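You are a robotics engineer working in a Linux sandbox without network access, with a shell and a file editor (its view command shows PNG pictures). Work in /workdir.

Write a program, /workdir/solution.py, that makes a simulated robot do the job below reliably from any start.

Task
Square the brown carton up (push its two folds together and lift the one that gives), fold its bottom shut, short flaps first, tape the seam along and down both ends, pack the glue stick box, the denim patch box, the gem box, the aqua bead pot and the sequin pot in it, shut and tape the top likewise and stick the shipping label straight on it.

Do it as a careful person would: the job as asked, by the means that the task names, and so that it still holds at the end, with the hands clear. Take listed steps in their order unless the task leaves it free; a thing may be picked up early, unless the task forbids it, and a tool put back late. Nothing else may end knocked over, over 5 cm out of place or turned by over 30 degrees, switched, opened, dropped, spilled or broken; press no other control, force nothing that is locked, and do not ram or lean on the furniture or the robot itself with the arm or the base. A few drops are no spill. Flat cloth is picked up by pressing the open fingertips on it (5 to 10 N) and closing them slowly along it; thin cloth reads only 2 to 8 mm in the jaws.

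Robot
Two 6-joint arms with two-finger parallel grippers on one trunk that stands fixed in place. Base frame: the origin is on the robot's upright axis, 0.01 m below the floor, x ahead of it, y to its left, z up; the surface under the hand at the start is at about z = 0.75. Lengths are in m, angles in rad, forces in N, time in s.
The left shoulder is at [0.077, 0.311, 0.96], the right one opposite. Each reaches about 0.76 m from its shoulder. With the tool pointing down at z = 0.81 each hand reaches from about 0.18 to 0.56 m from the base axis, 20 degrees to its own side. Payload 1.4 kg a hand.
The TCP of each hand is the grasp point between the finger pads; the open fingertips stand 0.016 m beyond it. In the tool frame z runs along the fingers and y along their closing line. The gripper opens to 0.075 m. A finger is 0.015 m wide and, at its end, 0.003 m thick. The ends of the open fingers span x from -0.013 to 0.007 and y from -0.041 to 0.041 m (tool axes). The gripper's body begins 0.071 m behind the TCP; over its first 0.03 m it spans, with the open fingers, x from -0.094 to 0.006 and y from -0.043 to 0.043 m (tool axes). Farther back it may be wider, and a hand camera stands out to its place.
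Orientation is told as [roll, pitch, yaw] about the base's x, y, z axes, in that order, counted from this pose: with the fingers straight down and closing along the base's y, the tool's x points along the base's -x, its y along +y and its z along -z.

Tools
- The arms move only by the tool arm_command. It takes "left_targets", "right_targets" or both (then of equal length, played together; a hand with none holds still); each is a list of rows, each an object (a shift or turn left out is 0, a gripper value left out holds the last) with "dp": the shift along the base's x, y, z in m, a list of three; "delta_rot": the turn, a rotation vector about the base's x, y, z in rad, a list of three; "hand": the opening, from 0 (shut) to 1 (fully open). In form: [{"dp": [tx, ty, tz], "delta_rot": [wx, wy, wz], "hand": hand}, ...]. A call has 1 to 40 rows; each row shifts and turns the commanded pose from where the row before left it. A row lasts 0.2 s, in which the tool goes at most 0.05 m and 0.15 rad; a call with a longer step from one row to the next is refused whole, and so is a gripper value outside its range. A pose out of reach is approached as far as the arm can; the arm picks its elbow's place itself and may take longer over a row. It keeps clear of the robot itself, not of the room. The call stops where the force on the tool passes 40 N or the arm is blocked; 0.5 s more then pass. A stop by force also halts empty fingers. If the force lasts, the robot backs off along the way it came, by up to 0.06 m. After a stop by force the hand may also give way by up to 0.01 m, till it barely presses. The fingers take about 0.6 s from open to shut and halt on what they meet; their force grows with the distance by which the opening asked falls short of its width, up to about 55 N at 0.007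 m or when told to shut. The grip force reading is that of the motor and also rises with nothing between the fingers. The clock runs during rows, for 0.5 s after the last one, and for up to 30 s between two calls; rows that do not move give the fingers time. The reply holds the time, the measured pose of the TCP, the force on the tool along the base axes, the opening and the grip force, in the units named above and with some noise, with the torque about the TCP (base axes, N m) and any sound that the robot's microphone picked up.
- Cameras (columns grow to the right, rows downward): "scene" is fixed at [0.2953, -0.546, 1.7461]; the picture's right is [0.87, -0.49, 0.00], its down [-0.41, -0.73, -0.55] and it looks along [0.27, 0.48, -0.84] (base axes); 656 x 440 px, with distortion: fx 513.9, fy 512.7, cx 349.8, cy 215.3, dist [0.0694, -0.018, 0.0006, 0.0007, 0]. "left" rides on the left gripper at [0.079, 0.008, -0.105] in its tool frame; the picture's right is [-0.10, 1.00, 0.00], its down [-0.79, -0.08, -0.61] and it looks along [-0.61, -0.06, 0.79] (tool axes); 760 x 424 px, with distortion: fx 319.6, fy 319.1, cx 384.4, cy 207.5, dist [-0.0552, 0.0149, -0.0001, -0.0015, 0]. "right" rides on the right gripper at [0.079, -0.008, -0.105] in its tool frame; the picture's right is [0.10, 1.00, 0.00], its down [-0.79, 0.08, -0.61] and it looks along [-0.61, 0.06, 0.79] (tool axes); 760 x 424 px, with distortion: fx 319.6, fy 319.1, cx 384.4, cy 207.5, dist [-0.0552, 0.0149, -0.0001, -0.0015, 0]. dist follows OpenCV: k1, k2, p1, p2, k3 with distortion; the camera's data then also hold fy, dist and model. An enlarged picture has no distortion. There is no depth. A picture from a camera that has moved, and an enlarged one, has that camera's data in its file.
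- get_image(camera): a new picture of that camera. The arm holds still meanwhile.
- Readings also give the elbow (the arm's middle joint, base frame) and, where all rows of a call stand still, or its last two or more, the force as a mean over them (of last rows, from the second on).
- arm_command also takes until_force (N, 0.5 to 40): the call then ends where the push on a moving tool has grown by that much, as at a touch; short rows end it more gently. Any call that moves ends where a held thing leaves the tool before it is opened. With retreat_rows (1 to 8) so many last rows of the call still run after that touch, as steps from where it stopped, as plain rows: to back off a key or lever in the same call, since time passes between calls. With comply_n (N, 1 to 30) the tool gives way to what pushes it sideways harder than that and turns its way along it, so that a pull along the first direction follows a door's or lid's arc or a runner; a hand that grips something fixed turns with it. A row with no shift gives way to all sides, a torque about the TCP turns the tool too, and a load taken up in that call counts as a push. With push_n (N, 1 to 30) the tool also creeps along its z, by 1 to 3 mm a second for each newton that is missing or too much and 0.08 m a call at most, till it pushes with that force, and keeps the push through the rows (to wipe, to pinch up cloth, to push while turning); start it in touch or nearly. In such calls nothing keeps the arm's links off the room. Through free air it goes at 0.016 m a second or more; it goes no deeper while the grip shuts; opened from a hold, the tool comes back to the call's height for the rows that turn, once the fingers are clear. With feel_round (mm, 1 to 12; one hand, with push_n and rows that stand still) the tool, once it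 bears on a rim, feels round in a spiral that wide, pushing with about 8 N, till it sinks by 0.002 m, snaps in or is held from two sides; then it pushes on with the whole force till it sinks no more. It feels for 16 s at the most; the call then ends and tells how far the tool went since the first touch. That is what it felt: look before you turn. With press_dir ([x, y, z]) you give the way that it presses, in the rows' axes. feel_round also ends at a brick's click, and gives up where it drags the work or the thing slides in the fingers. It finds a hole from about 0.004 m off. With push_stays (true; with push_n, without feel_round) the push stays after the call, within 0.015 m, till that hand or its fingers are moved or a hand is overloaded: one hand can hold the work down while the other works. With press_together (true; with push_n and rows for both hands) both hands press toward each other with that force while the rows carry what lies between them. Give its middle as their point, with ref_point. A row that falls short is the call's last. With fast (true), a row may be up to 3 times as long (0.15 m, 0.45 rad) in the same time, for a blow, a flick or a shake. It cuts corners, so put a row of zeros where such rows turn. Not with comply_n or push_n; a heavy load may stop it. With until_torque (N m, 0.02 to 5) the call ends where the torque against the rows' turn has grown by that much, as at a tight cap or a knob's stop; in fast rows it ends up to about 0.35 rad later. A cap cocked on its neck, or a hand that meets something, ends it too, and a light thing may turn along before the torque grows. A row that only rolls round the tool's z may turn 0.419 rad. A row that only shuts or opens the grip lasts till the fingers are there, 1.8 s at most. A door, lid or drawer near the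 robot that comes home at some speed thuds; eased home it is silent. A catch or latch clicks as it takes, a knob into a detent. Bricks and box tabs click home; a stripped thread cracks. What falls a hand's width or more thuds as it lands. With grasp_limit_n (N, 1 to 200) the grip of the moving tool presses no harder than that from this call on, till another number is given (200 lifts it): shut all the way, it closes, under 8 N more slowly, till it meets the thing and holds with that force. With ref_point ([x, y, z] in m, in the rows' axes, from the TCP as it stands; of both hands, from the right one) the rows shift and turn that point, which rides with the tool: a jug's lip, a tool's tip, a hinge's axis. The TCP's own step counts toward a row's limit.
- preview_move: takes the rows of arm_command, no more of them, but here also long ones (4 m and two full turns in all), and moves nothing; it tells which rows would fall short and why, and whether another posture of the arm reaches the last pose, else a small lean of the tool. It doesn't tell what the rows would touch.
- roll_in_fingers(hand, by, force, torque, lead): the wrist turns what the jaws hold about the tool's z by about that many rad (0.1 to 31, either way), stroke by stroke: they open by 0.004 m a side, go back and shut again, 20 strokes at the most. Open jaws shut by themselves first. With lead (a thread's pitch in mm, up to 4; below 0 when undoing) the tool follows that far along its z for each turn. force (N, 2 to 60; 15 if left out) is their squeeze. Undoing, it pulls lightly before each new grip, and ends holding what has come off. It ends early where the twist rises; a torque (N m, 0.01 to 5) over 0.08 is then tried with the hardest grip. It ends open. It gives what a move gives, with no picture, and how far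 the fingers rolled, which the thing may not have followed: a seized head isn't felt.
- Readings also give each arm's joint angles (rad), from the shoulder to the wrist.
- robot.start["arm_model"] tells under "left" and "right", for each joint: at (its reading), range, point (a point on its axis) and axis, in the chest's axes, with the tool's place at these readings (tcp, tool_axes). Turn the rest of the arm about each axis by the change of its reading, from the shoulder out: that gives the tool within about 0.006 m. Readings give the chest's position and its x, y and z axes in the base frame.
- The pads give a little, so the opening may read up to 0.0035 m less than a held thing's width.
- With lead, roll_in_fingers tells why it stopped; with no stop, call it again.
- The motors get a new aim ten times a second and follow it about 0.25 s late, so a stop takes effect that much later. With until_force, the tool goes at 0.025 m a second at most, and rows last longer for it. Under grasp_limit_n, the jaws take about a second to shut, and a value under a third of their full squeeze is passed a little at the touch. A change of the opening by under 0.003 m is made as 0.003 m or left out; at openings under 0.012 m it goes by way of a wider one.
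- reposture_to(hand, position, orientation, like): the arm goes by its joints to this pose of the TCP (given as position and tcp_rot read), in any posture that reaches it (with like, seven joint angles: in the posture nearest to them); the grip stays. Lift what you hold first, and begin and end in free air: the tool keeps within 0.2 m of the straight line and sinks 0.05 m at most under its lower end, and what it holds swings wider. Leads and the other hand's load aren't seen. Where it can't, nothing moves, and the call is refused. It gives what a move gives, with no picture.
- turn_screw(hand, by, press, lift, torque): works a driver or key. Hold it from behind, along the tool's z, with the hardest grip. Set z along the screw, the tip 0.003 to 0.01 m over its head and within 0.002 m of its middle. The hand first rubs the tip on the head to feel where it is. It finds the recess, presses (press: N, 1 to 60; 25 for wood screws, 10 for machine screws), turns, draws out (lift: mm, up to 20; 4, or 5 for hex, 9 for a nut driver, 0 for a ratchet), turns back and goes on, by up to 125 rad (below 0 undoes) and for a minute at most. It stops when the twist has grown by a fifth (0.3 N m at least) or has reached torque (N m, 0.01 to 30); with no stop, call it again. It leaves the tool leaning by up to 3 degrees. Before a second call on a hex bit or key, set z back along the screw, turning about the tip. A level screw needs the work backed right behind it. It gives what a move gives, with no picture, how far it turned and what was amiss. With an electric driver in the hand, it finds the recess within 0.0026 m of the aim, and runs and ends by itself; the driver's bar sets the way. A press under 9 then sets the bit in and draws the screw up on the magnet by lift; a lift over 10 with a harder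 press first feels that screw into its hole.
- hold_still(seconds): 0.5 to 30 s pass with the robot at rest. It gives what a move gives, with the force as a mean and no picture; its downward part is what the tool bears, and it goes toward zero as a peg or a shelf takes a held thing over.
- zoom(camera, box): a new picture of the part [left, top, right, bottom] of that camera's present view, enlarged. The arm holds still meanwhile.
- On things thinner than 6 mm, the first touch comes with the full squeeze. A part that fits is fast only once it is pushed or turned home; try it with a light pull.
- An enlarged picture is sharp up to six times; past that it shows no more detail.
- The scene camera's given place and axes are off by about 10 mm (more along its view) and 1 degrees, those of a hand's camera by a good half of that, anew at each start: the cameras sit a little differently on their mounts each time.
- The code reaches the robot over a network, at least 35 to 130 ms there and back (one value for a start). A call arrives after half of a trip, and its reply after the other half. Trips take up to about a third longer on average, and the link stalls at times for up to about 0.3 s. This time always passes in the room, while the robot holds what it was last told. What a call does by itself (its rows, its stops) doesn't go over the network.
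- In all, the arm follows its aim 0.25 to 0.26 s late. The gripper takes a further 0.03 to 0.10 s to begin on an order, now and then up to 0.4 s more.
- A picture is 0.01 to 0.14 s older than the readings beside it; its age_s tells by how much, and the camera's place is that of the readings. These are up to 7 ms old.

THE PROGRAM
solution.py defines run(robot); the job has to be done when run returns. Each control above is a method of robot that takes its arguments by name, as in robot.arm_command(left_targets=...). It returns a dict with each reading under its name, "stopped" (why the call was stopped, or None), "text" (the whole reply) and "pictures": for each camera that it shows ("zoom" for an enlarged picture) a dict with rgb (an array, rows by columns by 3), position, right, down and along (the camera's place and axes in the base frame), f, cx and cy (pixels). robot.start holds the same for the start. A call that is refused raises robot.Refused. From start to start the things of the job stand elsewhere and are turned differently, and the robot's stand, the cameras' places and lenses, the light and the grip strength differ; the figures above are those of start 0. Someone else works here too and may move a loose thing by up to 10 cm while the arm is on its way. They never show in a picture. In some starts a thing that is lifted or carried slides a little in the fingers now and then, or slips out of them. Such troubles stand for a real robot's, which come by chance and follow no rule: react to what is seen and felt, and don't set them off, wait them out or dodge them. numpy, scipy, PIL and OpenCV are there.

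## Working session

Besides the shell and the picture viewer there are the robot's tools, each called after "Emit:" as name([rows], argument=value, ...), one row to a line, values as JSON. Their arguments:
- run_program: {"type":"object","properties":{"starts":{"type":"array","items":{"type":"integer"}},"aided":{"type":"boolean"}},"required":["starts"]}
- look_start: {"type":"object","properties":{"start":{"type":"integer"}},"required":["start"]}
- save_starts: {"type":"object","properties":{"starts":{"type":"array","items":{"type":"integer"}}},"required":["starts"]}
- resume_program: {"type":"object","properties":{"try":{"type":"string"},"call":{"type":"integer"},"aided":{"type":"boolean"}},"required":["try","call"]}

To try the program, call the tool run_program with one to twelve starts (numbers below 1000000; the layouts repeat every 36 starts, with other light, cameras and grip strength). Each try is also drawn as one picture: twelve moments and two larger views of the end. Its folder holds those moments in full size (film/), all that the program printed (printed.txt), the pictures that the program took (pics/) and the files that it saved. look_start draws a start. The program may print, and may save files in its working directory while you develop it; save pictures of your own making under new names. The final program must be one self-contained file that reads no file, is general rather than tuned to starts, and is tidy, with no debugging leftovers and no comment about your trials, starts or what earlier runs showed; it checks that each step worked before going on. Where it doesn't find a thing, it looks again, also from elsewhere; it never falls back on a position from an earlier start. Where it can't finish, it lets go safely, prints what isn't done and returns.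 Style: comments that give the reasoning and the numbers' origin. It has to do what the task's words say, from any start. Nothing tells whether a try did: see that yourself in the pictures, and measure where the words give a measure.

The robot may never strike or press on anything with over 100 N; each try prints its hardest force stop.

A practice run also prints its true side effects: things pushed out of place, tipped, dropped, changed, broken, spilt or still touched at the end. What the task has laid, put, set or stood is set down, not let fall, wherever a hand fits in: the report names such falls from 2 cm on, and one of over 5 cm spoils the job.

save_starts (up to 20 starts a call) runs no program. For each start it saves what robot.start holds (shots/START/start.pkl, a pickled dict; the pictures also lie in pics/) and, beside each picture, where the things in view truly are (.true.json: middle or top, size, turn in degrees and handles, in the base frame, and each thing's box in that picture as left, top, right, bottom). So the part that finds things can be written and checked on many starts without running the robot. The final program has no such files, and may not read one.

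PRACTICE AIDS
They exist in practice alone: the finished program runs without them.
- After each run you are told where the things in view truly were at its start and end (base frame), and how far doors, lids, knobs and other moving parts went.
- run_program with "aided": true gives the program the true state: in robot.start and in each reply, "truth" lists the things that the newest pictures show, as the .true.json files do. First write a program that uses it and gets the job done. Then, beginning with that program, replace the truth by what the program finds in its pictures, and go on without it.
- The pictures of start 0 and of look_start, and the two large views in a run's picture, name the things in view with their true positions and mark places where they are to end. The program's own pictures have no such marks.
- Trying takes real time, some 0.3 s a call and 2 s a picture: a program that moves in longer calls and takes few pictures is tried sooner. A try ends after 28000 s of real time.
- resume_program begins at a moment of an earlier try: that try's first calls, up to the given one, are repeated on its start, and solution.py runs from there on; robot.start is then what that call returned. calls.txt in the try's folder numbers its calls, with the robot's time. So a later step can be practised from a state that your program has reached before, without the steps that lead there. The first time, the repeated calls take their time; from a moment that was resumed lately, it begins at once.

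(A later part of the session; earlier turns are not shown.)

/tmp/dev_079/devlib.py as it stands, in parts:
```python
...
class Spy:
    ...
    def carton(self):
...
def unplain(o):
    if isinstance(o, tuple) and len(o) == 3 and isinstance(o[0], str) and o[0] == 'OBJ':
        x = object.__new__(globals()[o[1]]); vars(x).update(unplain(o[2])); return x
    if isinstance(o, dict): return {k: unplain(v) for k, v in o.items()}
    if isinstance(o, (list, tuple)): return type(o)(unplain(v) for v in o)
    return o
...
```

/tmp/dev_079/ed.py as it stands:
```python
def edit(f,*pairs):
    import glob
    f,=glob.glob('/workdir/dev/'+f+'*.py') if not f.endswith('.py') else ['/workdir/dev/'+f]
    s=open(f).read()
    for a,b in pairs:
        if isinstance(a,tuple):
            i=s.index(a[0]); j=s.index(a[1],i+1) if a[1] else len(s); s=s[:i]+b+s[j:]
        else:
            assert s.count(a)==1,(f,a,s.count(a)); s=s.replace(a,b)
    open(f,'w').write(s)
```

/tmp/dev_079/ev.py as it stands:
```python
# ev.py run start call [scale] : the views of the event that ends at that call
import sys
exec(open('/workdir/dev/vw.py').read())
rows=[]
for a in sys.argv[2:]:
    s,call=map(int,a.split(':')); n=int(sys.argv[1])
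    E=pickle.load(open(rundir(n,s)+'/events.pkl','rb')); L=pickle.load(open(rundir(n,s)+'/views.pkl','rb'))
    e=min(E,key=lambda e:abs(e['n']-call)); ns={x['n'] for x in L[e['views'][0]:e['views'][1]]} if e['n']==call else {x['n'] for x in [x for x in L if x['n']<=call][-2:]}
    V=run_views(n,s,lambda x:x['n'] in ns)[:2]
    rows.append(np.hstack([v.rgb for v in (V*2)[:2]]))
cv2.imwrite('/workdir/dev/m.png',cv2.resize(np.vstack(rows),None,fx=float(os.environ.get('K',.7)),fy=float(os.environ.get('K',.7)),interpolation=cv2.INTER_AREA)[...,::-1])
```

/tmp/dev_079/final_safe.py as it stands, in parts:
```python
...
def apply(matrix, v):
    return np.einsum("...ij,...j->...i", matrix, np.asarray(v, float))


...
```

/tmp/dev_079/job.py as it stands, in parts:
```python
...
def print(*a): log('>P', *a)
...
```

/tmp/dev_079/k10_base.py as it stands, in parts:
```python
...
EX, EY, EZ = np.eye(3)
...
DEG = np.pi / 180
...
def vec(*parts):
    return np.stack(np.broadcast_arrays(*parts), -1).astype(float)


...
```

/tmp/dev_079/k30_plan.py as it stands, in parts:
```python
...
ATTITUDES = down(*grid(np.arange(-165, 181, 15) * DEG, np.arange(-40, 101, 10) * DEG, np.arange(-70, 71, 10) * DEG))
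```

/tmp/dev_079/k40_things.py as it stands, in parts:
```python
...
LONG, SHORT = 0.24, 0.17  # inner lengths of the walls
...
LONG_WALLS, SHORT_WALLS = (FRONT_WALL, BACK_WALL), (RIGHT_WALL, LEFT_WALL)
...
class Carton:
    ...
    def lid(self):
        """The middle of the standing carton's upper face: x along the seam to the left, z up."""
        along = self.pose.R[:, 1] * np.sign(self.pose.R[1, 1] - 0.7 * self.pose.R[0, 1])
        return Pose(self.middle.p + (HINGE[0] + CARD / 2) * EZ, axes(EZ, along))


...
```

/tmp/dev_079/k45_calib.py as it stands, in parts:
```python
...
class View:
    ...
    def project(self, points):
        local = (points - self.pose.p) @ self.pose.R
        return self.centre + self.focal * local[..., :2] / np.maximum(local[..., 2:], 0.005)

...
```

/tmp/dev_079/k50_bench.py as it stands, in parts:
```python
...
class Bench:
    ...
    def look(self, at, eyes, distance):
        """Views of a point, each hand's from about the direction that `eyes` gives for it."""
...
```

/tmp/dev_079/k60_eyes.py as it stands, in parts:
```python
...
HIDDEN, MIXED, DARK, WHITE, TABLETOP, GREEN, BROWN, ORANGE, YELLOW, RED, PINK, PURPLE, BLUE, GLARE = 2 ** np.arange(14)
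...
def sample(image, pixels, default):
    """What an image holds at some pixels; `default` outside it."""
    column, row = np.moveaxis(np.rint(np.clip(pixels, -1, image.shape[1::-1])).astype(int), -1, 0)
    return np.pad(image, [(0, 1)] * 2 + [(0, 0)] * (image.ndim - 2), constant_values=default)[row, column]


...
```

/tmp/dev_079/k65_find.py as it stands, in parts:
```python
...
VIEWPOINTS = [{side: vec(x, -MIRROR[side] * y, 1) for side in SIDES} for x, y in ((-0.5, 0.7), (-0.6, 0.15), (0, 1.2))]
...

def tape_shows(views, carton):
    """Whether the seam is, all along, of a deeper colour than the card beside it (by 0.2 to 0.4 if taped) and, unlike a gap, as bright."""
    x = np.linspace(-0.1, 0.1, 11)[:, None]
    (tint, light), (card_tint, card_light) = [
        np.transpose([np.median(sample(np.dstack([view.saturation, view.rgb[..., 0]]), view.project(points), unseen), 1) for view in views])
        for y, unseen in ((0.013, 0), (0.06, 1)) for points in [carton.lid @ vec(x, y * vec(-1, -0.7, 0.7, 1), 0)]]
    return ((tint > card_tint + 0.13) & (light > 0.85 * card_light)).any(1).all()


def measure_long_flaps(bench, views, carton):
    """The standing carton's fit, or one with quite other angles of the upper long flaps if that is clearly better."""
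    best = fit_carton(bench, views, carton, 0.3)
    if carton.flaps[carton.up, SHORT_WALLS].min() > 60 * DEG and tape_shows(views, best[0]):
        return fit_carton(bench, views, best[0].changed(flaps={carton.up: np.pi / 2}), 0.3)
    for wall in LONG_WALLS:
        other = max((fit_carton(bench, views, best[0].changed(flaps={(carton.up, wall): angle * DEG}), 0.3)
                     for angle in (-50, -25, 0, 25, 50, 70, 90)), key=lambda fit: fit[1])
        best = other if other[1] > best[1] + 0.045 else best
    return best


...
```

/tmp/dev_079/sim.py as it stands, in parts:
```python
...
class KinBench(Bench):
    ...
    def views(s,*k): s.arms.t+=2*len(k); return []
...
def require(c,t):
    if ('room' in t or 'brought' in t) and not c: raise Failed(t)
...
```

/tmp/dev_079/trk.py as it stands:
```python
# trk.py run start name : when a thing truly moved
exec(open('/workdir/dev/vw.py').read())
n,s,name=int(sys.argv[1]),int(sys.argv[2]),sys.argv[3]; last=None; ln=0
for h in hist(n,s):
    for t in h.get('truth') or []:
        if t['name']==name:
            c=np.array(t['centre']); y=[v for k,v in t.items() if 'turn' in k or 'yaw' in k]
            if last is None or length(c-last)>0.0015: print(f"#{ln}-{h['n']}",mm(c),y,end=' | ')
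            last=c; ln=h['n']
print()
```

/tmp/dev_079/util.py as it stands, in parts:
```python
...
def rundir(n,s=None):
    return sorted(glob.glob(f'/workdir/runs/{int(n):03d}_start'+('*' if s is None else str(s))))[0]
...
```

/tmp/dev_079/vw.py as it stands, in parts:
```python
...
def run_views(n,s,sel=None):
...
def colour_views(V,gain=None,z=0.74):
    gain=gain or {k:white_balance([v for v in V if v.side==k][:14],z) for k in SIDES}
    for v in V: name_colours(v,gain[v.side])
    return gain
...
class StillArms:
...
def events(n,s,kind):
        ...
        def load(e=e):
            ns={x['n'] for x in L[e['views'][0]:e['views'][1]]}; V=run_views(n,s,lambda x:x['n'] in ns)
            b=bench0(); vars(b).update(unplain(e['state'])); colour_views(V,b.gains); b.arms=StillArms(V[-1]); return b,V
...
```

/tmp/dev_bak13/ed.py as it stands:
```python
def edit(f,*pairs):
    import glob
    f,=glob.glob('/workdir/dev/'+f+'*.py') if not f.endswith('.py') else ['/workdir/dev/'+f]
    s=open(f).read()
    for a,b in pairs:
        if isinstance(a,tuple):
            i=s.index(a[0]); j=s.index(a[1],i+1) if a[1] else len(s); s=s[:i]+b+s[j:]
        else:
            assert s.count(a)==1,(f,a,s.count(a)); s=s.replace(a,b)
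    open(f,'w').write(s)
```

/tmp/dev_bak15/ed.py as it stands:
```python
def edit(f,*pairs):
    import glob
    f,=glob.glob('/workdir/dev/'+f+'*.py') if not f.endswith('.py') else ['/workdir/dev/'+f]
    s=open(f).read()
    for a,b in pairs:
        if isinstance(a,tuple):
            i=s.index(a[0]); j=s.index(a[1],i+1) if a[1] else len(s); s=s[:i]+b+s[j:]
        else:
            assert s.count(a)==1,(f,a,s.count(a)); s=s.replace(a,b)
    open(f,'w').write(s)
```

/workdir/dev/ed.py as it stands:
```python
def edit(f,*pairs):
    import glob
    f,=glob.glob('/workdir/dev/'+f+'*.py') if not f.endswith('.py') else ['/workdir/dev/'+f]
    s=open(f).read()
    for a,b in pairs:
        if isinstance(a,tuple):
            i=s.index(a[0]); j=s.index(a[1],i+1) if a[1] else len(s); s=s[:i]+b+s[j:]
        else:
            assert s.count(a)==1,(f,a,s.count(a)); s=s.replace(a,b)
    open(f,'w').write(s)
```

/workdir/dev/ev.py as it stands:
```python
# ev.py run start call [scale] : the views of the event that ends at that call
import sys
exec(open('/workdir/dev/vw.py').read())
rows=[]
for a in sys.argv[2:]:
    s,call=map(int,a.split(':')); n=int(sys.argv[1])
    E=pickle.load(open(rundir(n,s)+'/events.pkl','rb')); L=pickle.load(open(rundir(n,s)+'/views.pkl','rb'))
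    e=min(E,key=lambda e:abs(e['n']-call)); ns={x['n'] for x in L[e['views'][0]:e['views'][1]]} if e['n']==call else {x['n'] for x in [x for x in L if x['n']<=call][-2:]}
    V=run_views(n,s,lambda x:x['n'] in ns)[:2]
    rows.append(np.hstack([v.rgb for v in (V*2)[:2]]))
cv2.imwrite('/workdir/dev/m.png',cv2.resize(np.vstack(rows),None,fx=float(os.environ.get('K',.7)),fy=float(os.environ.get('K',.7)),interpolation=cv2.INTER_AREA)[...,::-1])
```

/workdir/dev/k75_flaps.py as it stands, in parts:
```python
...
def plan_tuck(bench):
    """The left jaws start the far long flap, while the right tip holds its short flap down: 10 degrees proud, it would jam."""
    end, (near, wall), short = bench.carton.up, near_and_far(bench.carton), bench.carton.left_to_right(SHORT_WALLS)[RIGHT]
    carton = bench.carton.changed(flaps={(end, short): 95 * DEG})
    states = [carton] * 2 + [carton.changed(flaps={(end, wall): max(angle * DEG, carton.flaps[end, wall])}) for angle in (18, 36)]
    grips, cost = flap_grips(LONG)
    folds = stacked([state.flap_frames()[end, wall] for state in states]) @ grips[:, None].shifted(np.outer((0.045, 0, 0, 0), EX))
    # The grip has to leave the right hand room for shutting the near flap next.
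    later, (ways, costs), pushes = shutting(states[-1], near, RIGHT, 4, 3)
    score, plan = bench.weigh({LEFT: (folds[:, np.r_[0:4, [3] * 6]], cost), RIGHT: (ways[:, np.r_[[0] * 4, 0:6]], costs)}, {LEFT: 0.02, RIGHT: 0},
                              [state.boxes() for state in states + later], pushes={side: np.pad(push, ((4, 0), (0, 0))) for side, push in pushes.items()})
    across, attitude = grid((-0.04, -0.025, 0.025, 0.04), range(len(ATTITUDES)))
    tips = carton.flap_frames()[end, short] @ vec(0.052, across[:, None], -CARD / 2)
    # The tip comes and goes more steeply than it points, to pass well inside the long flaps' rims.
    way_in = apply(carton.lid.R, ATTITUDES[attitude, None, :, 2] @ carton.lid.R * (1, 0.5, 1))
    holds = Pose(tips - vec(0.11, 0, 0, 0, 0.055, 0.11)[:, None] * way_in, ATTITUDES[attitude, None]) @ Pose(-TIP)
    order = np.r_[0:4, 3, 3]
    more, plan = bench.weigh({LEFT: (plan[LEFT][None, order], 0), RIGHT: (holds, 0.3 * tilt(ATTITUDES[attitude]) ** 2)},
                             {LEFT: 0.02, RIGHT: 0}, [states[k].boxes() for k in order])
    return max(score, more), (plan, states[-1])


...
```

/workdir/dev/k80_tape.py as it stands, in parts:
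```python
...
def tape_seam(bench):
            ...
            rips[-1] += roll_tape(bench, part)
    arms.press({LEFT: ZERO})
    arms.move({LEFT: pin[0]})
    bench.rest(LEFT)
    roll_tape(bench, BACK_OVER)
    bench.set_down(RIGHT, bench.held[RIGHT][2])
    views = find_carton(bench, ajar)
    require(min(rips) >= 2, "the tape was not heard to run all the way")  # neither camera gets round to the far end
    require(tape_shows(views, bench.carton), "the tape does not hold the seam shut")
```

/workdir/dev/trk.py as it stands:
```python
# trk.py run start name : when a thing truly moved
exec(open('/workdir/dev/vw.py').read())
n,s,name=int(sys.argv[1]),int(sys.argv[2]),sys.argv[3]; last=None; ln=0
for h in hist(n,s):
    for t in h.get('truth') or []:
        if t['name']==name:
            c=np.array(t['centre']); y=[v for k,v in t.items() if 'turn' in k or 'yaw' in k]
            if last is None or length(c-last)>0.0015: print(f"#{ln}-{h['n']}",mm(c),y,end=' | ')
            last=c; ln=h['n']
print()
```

```bash
cd /workdir && python3 dev/ev.py 80 1023:444 1023:557; cat > /tmp/t9.py <<'E'
exec(open('/workdir/dev/vw.py').read())
def ev(n,s,call):
    E=pickle.load(open(rundir(n,s)+'/events.pkl','rb')); L=pickle.load(open(rundir(n,s)+'/views.pkl','rb'))
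    e=min(E,key=lambda e:abs(e['n']-call)); ns={x['n'] for x in L[e['views'][0]:e['views'][1]]}
    V=run_views(n,s,lambda x:x['n'] in ns); colour_views(V,run_views.bench.gains); return e,V
e,V=ev(80,1023,444); print({k:type(v) for k,v in e.items()})
E
python3 /tmp/t9.py; grep -n "events\|EVENTS" dev/*.py | head -5
```

```text
{'kind': <class 'str'>, 'n': <class 'int'>, 'views': <class 'tuple'>, 'exp': <class 'tuple'>, 'guesses': <class 'tuple'>, 'got': <class 'tuple'>, 'truth': <class 'tuple'>, 'step': <class 'int'>, 'state': <class 'dict'>}
dev/devlib.py:6:CACHED = False; EVENTS = []; VIEWLOG = []; TAG = ['']
dev/devlib.py:75:        pickle.dump(self.hist, open('hist.pkl', 'wb')); pickle.dump(self.states, open('states.pkl', 'wb')); pickle.dump(VIEWLOG, open('views.pkl', 'wb')); pickle.dump(EVENTS, open('events.pkl', 'wb'))
dev/ev.py:7:    E=pickle.load(open(rundir(n,s)+'/events.pkl','rb')); L=pickle.load(open(rundir(n,s)+'/views.pkl','rb'))
dev/job.py:25:    EVENTS.append(dict(kind='carton', n=b.robot.n, views=(n0, len(VIEWLOG)), exp=plain(exp), guesses=plain(g), got=plain(b.carton), truth=plain(t), step=b.step, state=b.robot.state_fn()))
dev/job.py:38:    EVENTS.append(dict(kind='moved', name=name, n=b.robot.n, views=(n0, n0 + (len(sides) or 2)), out=out, step=b.step, state=st))
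```

View /workdir/dev/m.png

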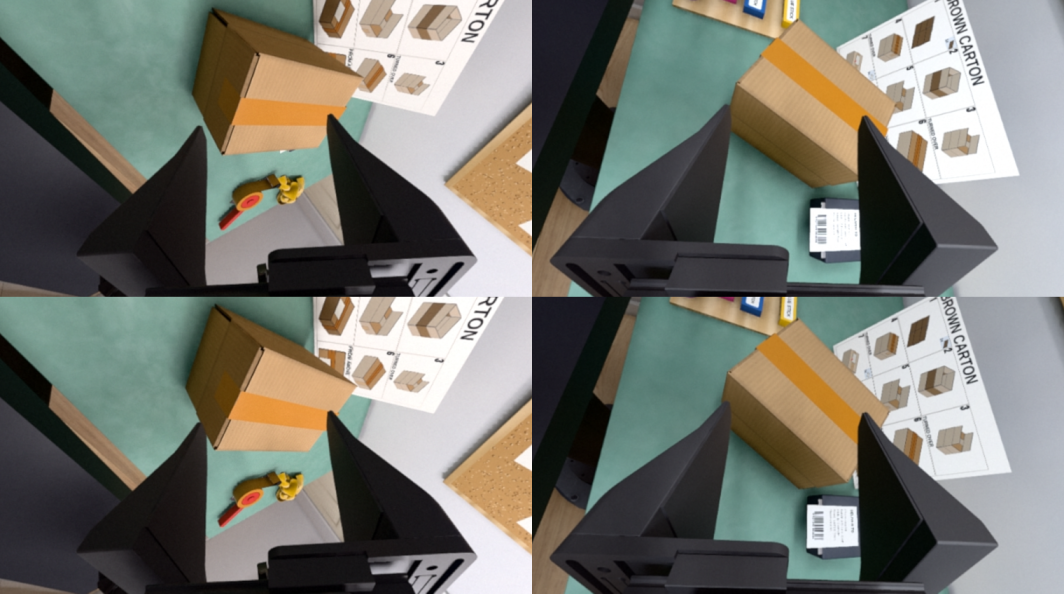

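```bash
cd /workdir && grep -n "def sample" -A10 dev/k60_eyes.py; grep -n "saturation" dev/k60_eyes.py; python3 dev/trk.py 80 1023 'red tape gun' | tr '|' '\n' | tail -5; dev/Q 80 1023 716 728 | cut -c1-200; K=0.6 python3 dev/ev.py 80 1023:743 1023:746 1023:752
```

```text
21:def sample(image, pixels, default):
22-    """What an image holds at some pixels; `default` outside it."""
23-    column, row = np.moveaxis(np.rint(np.clip(pixels, -1, image.shape[1::-1])).astype(int), -1, 0)
24-    return np.pad(image, [(0, 1)] * 2 + [(0, 0)] * (image.ndim - 2), constant_values=default)[row, column]
25-
26-
27-def colours_at(image, pixels, wanted):
28-    """GLARE may be anything light, so it counts as hidden unless it is among the colours `wanted`."""
29-    seen = sample(image, pixels, HIDDEN)
30-    return np.where(seen & GLARE & ~wanted, HIDDEN, seen)
31-
8:# Ranges of hue (degrees), saturation and value.
63:    hue, view.saturation, value = cv2.split(cv2.cvtColor(cv2.GaussianBlur(np.float32(view.rgb * gain / 255), (3, 3), 0.6), cv2.COLOR_RGB2HSV))
66:        view.colours[((hue - h0) % 360 <= h1 - h0) & (view.saturation >= s0) & (view.saturation <= s1) & (value >= v0) & (value <= v1)] = colour
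68:    bleached = (view.colours == MIXED) & (view.rgb[..., 0] > 245) & (np.abs(hue - 65) < 20) & (view.saturation > 0.04)
69:    view.colours[bleached] = np.where(view.saturation[bleached] > 0.45, YELLOW, BROWN)
71:        view.colours[(view.rgb[..., 2] > 244) & (np.abs(hue - 205) < 22) & (view.saturation > 0.14)] = BLUE
72:        view.colours[(view.rgb[..., 1:].min(2) > 244) & (view.saturation < 0.14)] = GLARE
 #718-719 [ 281  141 1007] [-29.0] 
 #719-720 [ 349   97 1127] [-24.0] 
 #723-724 [ 545  -31 1100] [137.0] 
 #724-725 [ 599 -353  783] [133.0] 
 
#716 | R[.27 .155 1.047] e[0 1 -10] F[-4 9 -4] w22.0 !! heard: rip
#717 | R[.269 .154 1.022] e[-1 0 0] F[-6 4 2] w22.0 !! heard: rip
#718 | L[.5 .098 .936] e[7 -2 4] F[-3 -1 4] C[.46, -.064, .874] y-26
#719 | R[.249 .166 1.02 ] e[-1 -2 -5] F[-1 -9 -2] w22.0 C[.465, -.064, .874] y-25
#720 | R[.334 .114 1.157] e[0 0 -10] F[0 1 -10] w22.0 !! heard: snap
#721 | L[.5 .099 .935] e[7 -1 3] F[-2 1 -4]
#722 | L[.495 .099 .981] e[1 -1 -1] F[0 0 -4]
#723 | L[.269 .457 1.018] e[-1 -3 -2] F[6 2 3]
#724 | R[.546 -.024 1.139] e[1 0 -11] F[-13 -3 -9] w21.7
#725 | R[.454 -.41 1.015] e[52 147 215] F[0 0 1] C[.465, -.064, .874] y-25 W=89.6 !! heard: thud / stopped in row 27 (right hand): the held thing left the tool; the commanded pose is now the measured 
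>P While taping the bottom: the tape gun is no longer in the right hand.
#726 | L[.269 .458 1.018] e[-1 -2 -2] F[0 0 0]
#728 | R[.455 -.423 1. ] e[0 0 0] F[0 0 0]
```

View /workdir/dev/m.png

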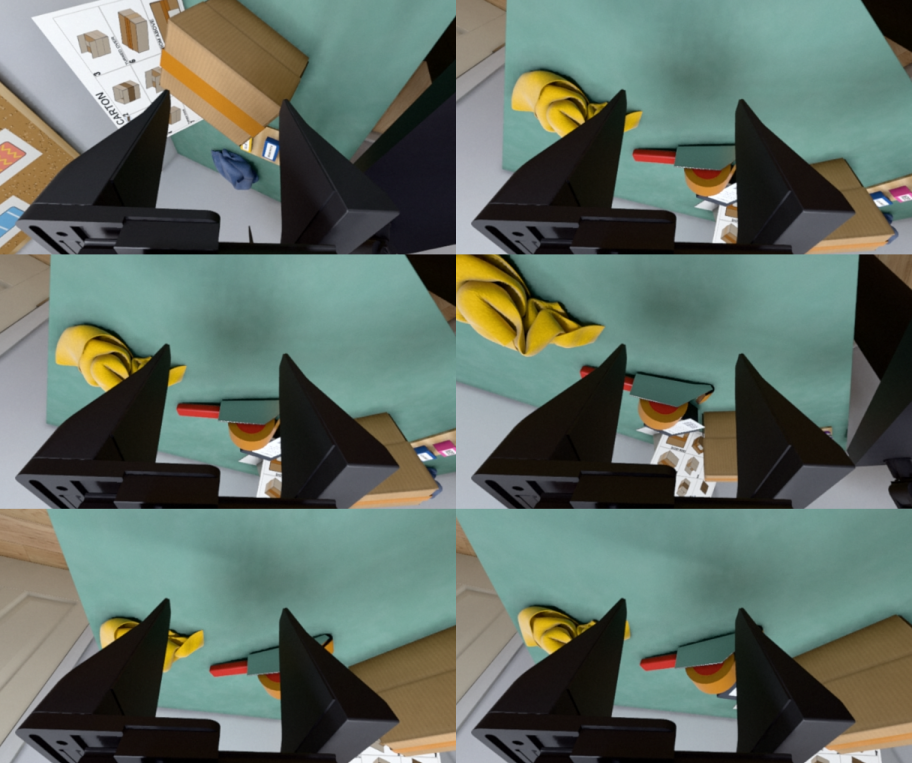

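```bash
cd /workdir && cat > /tmp/e.py <<'E'
exec(open('/workdir/dev/ed.py').read())
edit('k65',
(('def tape_shows','\n\ndef measure_long_flaps'),'''def tape_shows(views, carton):
    """Whether most of the seam is seen, and all of that is of a deeper colour than the card beside it (by 0.2 to 0.4 if taped) and, unlike a gap, as bright."""
    seam, beside = [carton.lid @ vec(np.linspace(-0.1, 0.1, 11)[:, None], y * vec(-1, -0.7, 0.7, 1), 0) for y in (0.013, 0.06)]
    seen = taped = False
    for view in views:
        (tint, light), (card_tint, card_light) = [
            np.median(sample(np.dstack([view.saturation, view.rgb[..., 0]]), view.project(points), 0), 1).T for points in (seam, beside)]
        in_sight = (sample(view.colours, view.project(np.hstack([seam, beside])), HIDDEN) != HIDDEN).all(1)
        seen, taped = seen | in_sight, taped | in_sight & (tint > card_tint + 0.13) & (light > 0.85 * card_light)
    return seen.mean() > 0.5 and taped[seen].all()
'''))
edit('k80',
('''    require(tape_shows(views, bench.carton), "the tape''','''    views += bench.look(bench.carton.lid.p, {LEFT: VIEWPOINTS[1][LEFT]}, 0.3) if False else []
    require(tape_shows(views, bench.carton), "the tape'''),
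('''    views += bench.look(bench.carton.lid.p, {LEFT: VIEWPOINTS[1][LEFT]}, 0.3) if False else []
''','''    views += bench.look(bench.carton.lid @ (-LONG / 3 * EX), {RIGHT: VIEWPOINTS[0][RIGHT]}, 0.3)
'''))
E
python3 /tmp/e.py; cat > /tmp/t9.py <<'E'
exec(open('/workdir/dev/vw.py').read())
new=tape_shows; src=open('/tmp/dev_079/k65_find.py').read(); exec(src[src.index('def tape_shows'):src.index('def measure_long_flaps')])
import collections; C=collections.Counter()
for n in map(int,sys.argv[1:]):
  for d in sorted(glob.glob(f'/workdir/runs/{n:03d}_start*')):
    s=int(d.split('start')[1]); E=pickle.load(open(d+'/events.pkl','rb')); L=pickle.load(open(d+'/views.pkl','rb'))
    E=[e for e in E if e['kind']=='carton' and e['step']>=4 and unplain(e['got']).up is not None and unplain(e['got']).flaps[unplain(e['got']).up,SHORT_WALLS].min()>1]
    if not E: continue
    ns={x['n'] for e in E for x in L[e['views'][0]:e['views'][1]]}
    V={v.e['n']:v for v in run_views(n,s,lambda x:x['n'] in ns)}; colour_views(list(V.values()),run_views.bench.gains)
    for e in E:
        c,t=unplain(e['got']),unplain(e['truth']); W=[V[x['n']] for x in L[e['views'][0]:e['views'][1]]]
        k=(bool(t.flaps[c.up,LONG_WALLS].min()>80*DEG),bool(tape_shows(W,c)),bool(new(W,c))); C[k]+=1
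        if len(set(k))>1: print(n,s,e['n'],k,end='; ')
print(C)
E
export OMP_NUM_THREADS=1; (python3 /tmp/t9.py 80 & python3 /tmp/t9.py 79; wait); dev/X 80 231 3 4 | cut -c1-110; dev/X 80 239 11 | cut -c1-130
```

```text
80 1023 444 (True, False, True); 80 1023 557 (True, False, True); Counter({(False, False, False): 70, (True, True, True): 57, (True, False, True): 2})
79 1023 524 (True, False, True); Counter({(False, False, False): 102, (True, True, True): 91, (True, False, True): 1})
> STEP 3 #133 t=265
> #162 C (.416,.026,13) upNone c91 -2,-0,0,0 0,0,0,1 | moved d[-5 8 1] r1 c9 f-2@3 
> carry the carton 3.8
> #180 C (.446,-.008,-256) up0 c100 0,-0,1,0 0,0,-0,1 | moved d[6 12 1] r1 c10 f4@0 
> #196 C (.424,-.019,43) up0 c93 0,-0,2,0 0,0,1,1 | moved d[-10 9 1] r0 c-7 f-5@3 
> #214 C (.436,-.026,45) up0 c90 0,-0,1,-0 0,0,1,1 | moved d[-4 2 1] r2 c-2 f-1@3 
> #231 C (.433,-.017,46) up0 c87 0,0,1,-1 1,0,1,1 | moved d[-6 8 1] r3 c-3 f-4@0 
>P While folding the short bottom flaps: the carton can't be brought to where the hands reach it.
> #244 C (.433,-.017,46) up0 c87 0,0,1,-1 1,0,1,1 | moved d[-5 0 1] r1 c0 f-1@3 
> #262 C (.454,.002,47) up0 c88 0,0,1,-1 1,0,1,1 | moved d[-6 2 1] r1 c1 f1@1 
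> #278 C (.453,.004,32) up0 c89 1,0,1,-1 1,0,1,1 | moved d[-7 4 1] r1 c1 f2@1 
> #296 C (.450,.004,33) up0 c90 1,23,1,-1 1,0,1,1 | moved d[-8 3 1] r0 c-1 f-7@1 
> #308 C (.450,.004,33) up0 c90 1,23,1,-1 0,0,1,1 | moved d[-6 0 1] r0 c1 f-2@0 
> #308 has_moved carton
> #328 C (.453,.001,35) up0 c88 1,22,1,22 0,0,1,1 | moved d[-2 -2 1] r2 c-2 f-8@3 
> fold the short flaps 4.5
> #352 C (.452,.001,35) up0 c89 1,87,1,90 0,0,1,1 | moved d[-5 3 1] r0 c-1 f-5@0 
> STEP 4 #352 t=786
> #369 C (.472,.016,57) up0 c88 1,87,1,89 0,0,1,1 | moved d[-8 -4 1] r1 c-1 f-4@0 
>P While folding the long bottom flaps: the jaws missed the flap.
> #402 C (.469,.059,54) up0 c89 1,87,-1,89 0,0,1,1 | moved d[-9 45 1] r3 c1 f3@3 
>P While folding the long bottom flaps: the jaws missed the flap.
> #429 C (.465,.098,54) up0 c88 1,87,-2,89 0,0,1,1 | moved d[-8 39 1] r0 c-1 f3@3 
> #445 C (.472,.018,48) up0 c88 1,87,-1,89 0,0,1,1 | moved d[-8 -2 1] r0 c1 f3@3 
> #520 C (.463,.011,48) up0 c90 53,88,53,90 2,0,1,1 | moved d[-13 -4 1] r0 c1 f2@4 
> STEP 11 #1058 t=2234
> #1063 C (.457,-.042,55) up1 c89 90,90,90,90 90,90,90,90 | moved d[-2 0 0] r0 c0 f-0@4 
>P While sticking the label on: a move was cut short (stopped in row 2 (left hand): the force on the tool passed its limit at 40 N
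> #1124 C (.456,-.040,55) up1 c89 90,90,90,90 90,90,90,90 | moved d[-2 2 0] r0 c0 f-0@4 
> #1129 C (.456,-.040,55) up1 c89 90,90,90,90 90,90,90,90 | moved d[-1 1 0] r0 c0 f-0@4 
> #1162 C (.456,-.040,55) up1 c89 90,90,90,90 90,90,90,90 | moved d[-2 1 0] r1 c1 f-0@3 
```

```bash
cd /workdir && python3 - <<'E'
exec(open('/workdir/dev/ed.py').read())
edit('k80',('''    views += bench.look(bench.carton.lid @ (-LONG / 3 * EX), {RIGHT: VIEWPOINTS[0][RIGHT]}, 0.3)
''',''))
E
dev/Q 80 231 370 392 | cut -c1-170; echo; dev/Q 80 239 1100 1116 | cut -c1-190
```

```text
#370 | L[.361 .179 1.094] e[-3 2 -2] F[0 -1 1] w39.9
#371 | L[.497 .109 1.033] e[3 0 -1] F[-9 3 -5] w39.9
#372 | R[.374 -.139 1.094] e[2 -1 0] F[-5 -5 -7]
#373 | R[.575 -.091 .946] e[2 -6 -8] F[-12 0 0]
#377 | R[.553 -.021 .933] e[2 -4 8] F[12 -1 3] C[.421, -.028, .883] y-32 lb=89 rb=89
#378 | L[.496 .108 1.028] e[3 0 39] F[5 -2 14] w39.9
#379 | L[.5 .113 1.013] e[7 4 24] F[2 -1 9]
>P While folding the long bottom flaps: the jaws missed the flap.
#380 | L[.5 .113 1.013] e[7 4 24] F[0 1 3]
#382 | R[.554 -.019 .933] e[3 -1 8] F[11 1 0]
#384 | L[.5 .113 1.013] e[1 2 1] F[0 0 1] w9.9
#385 | L[.523 .151 1.048] e[-1 -1 -2] F[-13 4 -8] w9.9 C[.421, -.013, .883] y-36 lb=89 rb=89
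#386 | L[.267 .46 1.02 ] e[-3 0 0] F[6 2 4] w9.9
#387 | R[.552 -.017 .934] e[-1 0 1] F[-1 0 0] w9.9 C[.424, -.015, .883] y-36 lb=89 rb=94
#388 | R[.552 -.035 .986] e[-1 1 -5] F[-1 2 -4] w9.9 C[.424, -.015, .883] y-36 lb=89 rb=87
#389 | R[.267 -.461 1.019] e[-3 -1 -1] F[5 -3 4] w9.9 C[.424, -.015, .883] y-36 lb=89
#390 | L[.359 .171 1.094] e[-1 0 -1] F[0 1 -5] w9.9 C[.424, -.015, .883] y-36 lb=89 rb=87
#391 | L[.36 .17 1.096] e[-1 -1 0] F[1 1 -3] w75.0
#392 | R[.369 -.145 1.092] e[0 -1 -2] F[-4 -5 -5] w9.9

#1100 | L[.27 .46 1.018] e[0 0 -2] F[5 2 4]
#1101 | L[.487 -.008 .897] e[1 0 -3] F[-12 8 -1] C[.512, .033, .798] y-35 bt=90 ft=90 lt=90 rt=90
#1102 | L[.485 -.006 .871] e[-1 1 -6] F[6 -2 2]
#1103 | L[.483 -.005 .859] e[-4 2 4] F[3 -1 14]
#1104 | L[.465 .004 .873] e[-2 -2 -5] F[13 -7 1]
#1105 | L[.461 .004 .861] e[-6 -2 5] F[3 0 14]
#1106 | L[.444 .017 .874] e[-3 -2 -4] F[9 -6 0]
#1107 | L[.439 .02 .864] e[-8 0 8] F[1 0 14]
#1108 | R[.399 .014 .865] e[4 -6 11] F[-1 0 0] w11.9 !! stopped in row 2 (left hand): the force on the tool passed its limit at 40 N (the readings are from after the stop); the commanded pos
>P While sticking the label on: a move was cut short (stopped in row 2 (left hand): the force on the tool passed its limit at 40 N (the readings are from after the stop); the commanded pose 
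#1109 | L[.458 .001 .897] e[11 -19 42] F[0 -1 -3]
#1111 | R[.398 .016 .864] e[0 0 0] F[0 0 1] w11.9
#1113 | L[.459 .002 .896] e[-1 -1 -1] F[0 0 0] w9.9
#1114 | L[.269 .458 1.019] e[-1 -2 -1] F[7 2 5] w9.9 C[.512, .033, .798] y-35 bt=90 ft=90 lt=90
#1115 | R[.4 .014 .881] e[3 -2 17] F[-1 -2 3] w41.8 C[.513, .033, .798] y-36 bt=90 ft=90 lt=90 rt=90
#1116 | R[.399 .011 .922] e[2 -4 -3] F[3 4 -6] w42.2 C[.51, .033, .798] y-35 bt=90 ft=90 lt=90 rt=90
```

```bash
cd /workdir && python3 - <<'E'
exec(open('/workdir/dev/ed.py').read())
edit('k75',("to pass well inside the long flaps' rims.","to pass well over the crease and inside the long flaps' rims."),
('apply(carton.lid.R, ATTITUDES[attitude, None, :, 2] @ carton.lid.R * (1, 0.5, 1))','apply(carton.lid.R, np.minimum(ATTITUDES[attitude, None, :, 2] @ carton.lid.R * (1, 0.5, 1), (1, 1, -0.55)))'))
E
dev/X 80 231 7 11 | cut -c1-120 | sed 's/90,90,90,90//' | grep -v "locate\|has_moved"; echo; dev/X 80 1019 3 | cut -c1-110; dev/X 80 1019 8 11 | cut -c1-110| sed 's/90,90,90,90//'
```

```text
> STEP 7 #618 t=1380
> #629 C (.440,-.004,20) upNone c90  1,1,-4,1 | moved d[-5 0 0] r1 c-1 f-2@5 
> #645 C (.420,.005,39) up1 c90  1,1,1,1 | moved d[0 5 1] r1 c-1 f8@6 
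> #666 C (.419,.006,38) up1 c90  1,-24,1,-25 | moved d[-7 3 1] r1 c-1 f2@5 
> #687 C (.419,.004,38) up1 c90  1,-24,1,-25 | moved d[-5 -2 1] r1 c-0 f-2@7 
> #712 C (.419,.004,38) up1 c90  1,-24,1,-25 | moved d[-4 1 1] r0 c-0 f-4@6 
>P While packing: a move was cut short (stopped in row 6 (left hand): the held thing left the tool; the commanded pose i
> #735 C (.419,.004,38) up1 c90  1,-24,1,-25 | moved d[-4 0 1] r0 c-0 f-3@6 
> #786 C (.416,.002,38) up1 c90  1,-24,1,-25 | moved d[-8 -1 1] r0 c-1 f-2@7 
> #809 C (.416,.002,38) up1 c90  1,-24,1,-25 | moved d[-6 1 1] r0 c-0 f-4@6 
> #835 C (.418,.003,38) up1 c90  1,-24,1,-25 | moved d[-5 1 1] r0 c-0 f-3@6 
> STEP 8 #841 t=1807
> #858 C (.367,-.213,22) up1 c90  1,-24,1,-22 | moved d[-13 7 1] r1 c0 f-3@6 
> #876 C (.372,-.226,23) up1 c90  1,-24,1,-22 | moved d[-12 -3 1] r0 c-0 f-2@6 
> #895 C (.371,-.219,23) up1 c90  1,-24,1,-22 | moved d[-15 -1 1] r0 c1 f-1@6 
> #912 C (.369,-.207,24) up1 c90  1,-24,1,-22 | moved d[-8 15 1] r1 c1 f-2@5 
> #927 C (.369,-.207,24) up1 c90  1,-21,1,-22 | moved d[-6 1 1] r0 c0 f3@5 
> #948 C (.369,-.207,24) up1 c90  1,79,1,86 | moved d[-5 0 1] r0 c-0 f-6@5 
> STEP 9 #948 t=2093
> #965 C (.370,-.224,24) up1 c90  1,79,1,86 | moved d[-10 -4 1] r1 c1 f2@7 
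> #981 C (.369,-.222,23) up1 c90  1,79,1,86 | moved d[-14 -5 1] r0 c0 f-2@6 
> #997 C (.374,-.217,23) up1 c90  1,79,1,86 | moved d[-13 -2 1] r0 c1 f-3@6 
>P While folding the long top flaps: the fingertip slid off its place on a long flap.
> #1083 C (.336,-.233,28) up1 c90  20,88,53,88 | moved d[-42 -14 1] r4 c0 f-36@6 
> #1100 C (.365,-.221,24) up1 c90  18,88,53,88 | moved d[-15 -1 1] r1 c-0 f-8@5 
> #1117 C (.374,-.222,24) up1 c90  17,88,53,88 | moved d[-12 -3 1] r1 c-1 f-8@5 
>P While folding the long top flaps: the fingertip slid off its place on a long flap.
> #1205 C (.325,-.252,38) up1 c90  22,88,53,88 | moved d[-54 -30 1] r14 c-1 f-36@6 BAD 
> #1222 C (.366,-.223,23) up1 c90  20,88,53,88 | moved d[-14 -3 1] r0 c-0 f-26@6 
> #1241 C (.376,-.218,23) up1 c90  20,88,53,88 | moved d[-9 0 1] r0 c-1 f-8@5 
> #1313 C (.371,-.212,21) up1 c90  53,88,53,88 | moved d[-9 7 1] r1 c-1 f-7@5 
> STEP 10 #1313 t=2844
> #1335 gun roller [0 0 2] handle err [10 0 -5]
> #1381 C (.383,-.227,26) up1 c90  90,90,90,90 | moved d[5 -12 0] r5 c-0 f-0@3 
> STEP 11 #1381 t=3001
> #1386 C (.383,-.227,26) up1 c90  90,90,90,90 | moved d[-6 2 0] r0 c0 f-0@3 
> #1427 C (.449,.058,32) up1 c90  90,90,90,90 | moved d[-11 -2 1] r1 c-0 f-0@3 
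> #1509 C (.449,.059,32) up1 c90  90,90,90,90 | moved d[-3 1 1] r0 c0 f-0@3 

> STEP 3 #135 t=275
> #164 C (.463,-.008,23) upNone c90 1,-0,0,-0 -6,-2,-0,1 | moved d[3 -8 0] r0 c-5 f3@1 
> #182 C (.481,.026,55) up0 c86 1,-0,1,-0 2,-0,1,1 | moved d[1 6 1] r2 c-3 f7@4 
> #200 C (.478,.062,29) up0 c86 0,0,1,-0 1,-0,1,1 | moved d[-2 2 1] r1 c-0 f6@4 
> #219 C (.476,.069,30) up0 c87 0,22,-0,-0 1,-0,1,1 | moved d[-7 3 1] r0 c1 f-8@1 
> bend a flap 5.2
>P While folding the short bottom flaps: the jaws missed the flap.
> #243 C (.493,.072,31) up0 c87 1,22,-0,1 -1,-0,1,1 | moved d[12 -1 1] r1 c2 f4@4 
> #259 C (.457,-.006,48) up0 c85 1,22,-0,1 -0,-0,1,1 | moved d[-3 -6 1] r0 c-0 f5@4 
> #277 C (.452,.004,33) up0 c89 1,22,-0,1 -0,-0,1,1 | moved d[-8 4 1] r0 c3 f5@4 
> #295 C (.454,.001,34) up0 c87 0,22,-0,22 0,-0,1,1 | moved d[-2 -6 1] r1 c-0 f-8@3 
> #319 C (.455,-.001,34) up0 c88 -2,86,-1,93 0,-0,1,1 | moved d[-2 -4 1] r1 c-2 f8@3 
> STEP 8 #703 t=1514
> #720 C (.402,-.210,25) up1 c90  1,-24,1,-22 | moved d[2 10 0] r2 c1 f-3@6 
> #744 C (.390,-.190,27) up1 c90  1,81,1,86 | moved d[-11 20 0] r3 c0 f-4@5 
> STEP 9 #744 t=1652
> #761 C (.395,-.225,23) up1 c90  1,81,1,86 | moved d[-5 -5 0] r0 c-0 f2@7 
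> #848 C (.386,-.222,27) up1 c90  53,88,53,88 | moved d[-6 3 0] r4 c1 f8@5 
> STEP 10 #848 t=1868
> #877 C (.397,-.219,25) up1 c90  53,88,53,88 | moved d[-3 1 0] r2 c0 f8@5 
> #882 has_moved tape gun
> #900 gun roller [4 1 -6] handle err [-1 2 -3]
> #946 C (.418,-.226,34) up1 c90  90,90,90,90 | moved d[21 -4 0] r10 c1 f0@6 
> STEP 11 #946 t=2098
> #951 C (.418,-.226,34) up1 c90  90,90,90,90 | moved d[2 1 0] r1 c0 f-0@3 
> #992 C (.480,.042,48) up1 c90  90,90,90,90 | moved d[0 2 0] r0 c1 f-0@3 
> #1072 C (.480,.042,48) up1 c90  90,90,90,90 | moved d[-1 -2 0] r1 c-0 f-0@3 
```

```bash
cd /workdir && ls dev | head -80 && wc -l dev/k*.py && cat dev/S && cat dev/J
```

```text
B
F
G
J
L
P
Q
R
S
T
X
Z
a.py
build.py
cal
devlib.py
dry.py
e1.py
ed.py
ends.py
ev.py
final.py
final_074.py
final_safe.py
job.py
k10_base.py
k20_arms.py
k30_plan.py
k40_things.py
k45_calib.py
k50_bench.py
k60_eyes.py
k65_find.py
k70_carton.py
k75_flaps.py
k80_tape.py
k85_pack.py
k90_label.py
k95_main.py
lid.py
m.png
mont.py
names.py
off.py
old
set.py
sim.py
stands.py
stubs.py
tapes.py
trk.py
util.py
vw.py
   229 dev/k10_base.py
   159 dev/k20_arms.py
   223 dev/k30_plan.py
   113 dev/k40_things.py
   103 dev/k45_calib.py
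   240 dev/k50_bench.py
   184 dev/k60_eyes.py
   285 dev/k65_find.py
   386 dev/k70_carton.py
   149 dev/k75_flaps.py
   203 dev/k80_tape.py
   183 dev/k85_pack.py
   170 dev/k90_label.py
   131 dev/k95_main.py
  2758 total
#!/bin/bash
# S first,last layouts...   (two processes)
export OMP_NUM_THREADS=1 OPENBLAS_NUM_THREADS=1; r=$1; shift
echo "$@" | tr ' ' '\n' | xargs -P2 -n1 python3 /workdir/dev/sim.py $r 2>&1 | tee /tmp/sim.txt | sort -n -s
#!/bin/bash
# J "python settings" start [run call]
cd /workdir; echo "$1" > dev/set.py; python3 dev/build.py job.py,set.py $2 $3 $4 && python3 dev/names.py
```

```bash
cd /workdir && timeout 560 dev/S 0,12 0 15 2>&1 | tail -20
```

```text
0 park-tape-gun:0.0 take-tape-gun:0.1 | squar-up:1.9 | carry:1.0 carry:0.3 bend-flap:0.2 bend-flap:0.3 fold-short-flaps:0.5 (0.44,-0.08,28)| carry:0.4 fold-long-flap:0.4 shut-long-flap:0.1 shut-long-flap:0.2 (0.44,-0.08,43)| take-tape-gun:0.0 tape-seam:0.8 | turn-over:2.2 | carry:0.7 bend-flap:0.6 pack-glue-stick-box:0.7 pack-gem-box:0.8 pack-denim-patch-box:0.8 pack-aqua-bead-pot:1.0 pack-sequi-pot:2.9 (0.40,-0.04,58)| carry:0.1 fold-short-flaps:1.2 | fold-long-flap:0.3 shut-long-flap:0.2 shut-long-flap:0.2 (0.44,-0.08,43)| take-tape-gun:0.0 tape-seam:0.4 | take-label:0.1 stick-label-on:0.9 press-label-on:0.4 press-label-on:0.4 | take-tape-gun:0.1 | T986 cpu70
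15 park-tape-gun:0.0 take-tape-gun:0.1 | squar-up:2.0 | slide:1.3 carry:0.9 carry:0.3 bend-flap:0.3 bend-flap:1.5 fold-short-flaps:0.5 (0.44,-0.02,28)| carry:0.3 fold-long-flap:0.3 shut-long-flap:0.1 shut-long-flap:0.2 (0.44,-0.02,43)| take-tape-gun:0.0 tape-seam:2.6 | turn-over:2.1 | carry:0.7 bend-flap:0.1 pack-glue-stick-box:0.3 pack-sequi-pot:0.4 pack-gem-box:0.5 pack-denim-patch-box:0.6 pack-aqua-bead-pot:1.1 (0.42,0.00,38)| carry:2.0 fold-short-flaps:0.8 | fold-long-flap:0.7 shut-long-flap:0.2 shut-long-flap:0.4 (0.40,-0.22,23)| take-tape-gun:0.0 tape-seam:1.7 | slide:0.7 take-label:1.8 stick-label-on:0.4 press-label-on:0.4 press-label-on:0.4 | take-tape-gun:0.1 | T1042 cpu207
```

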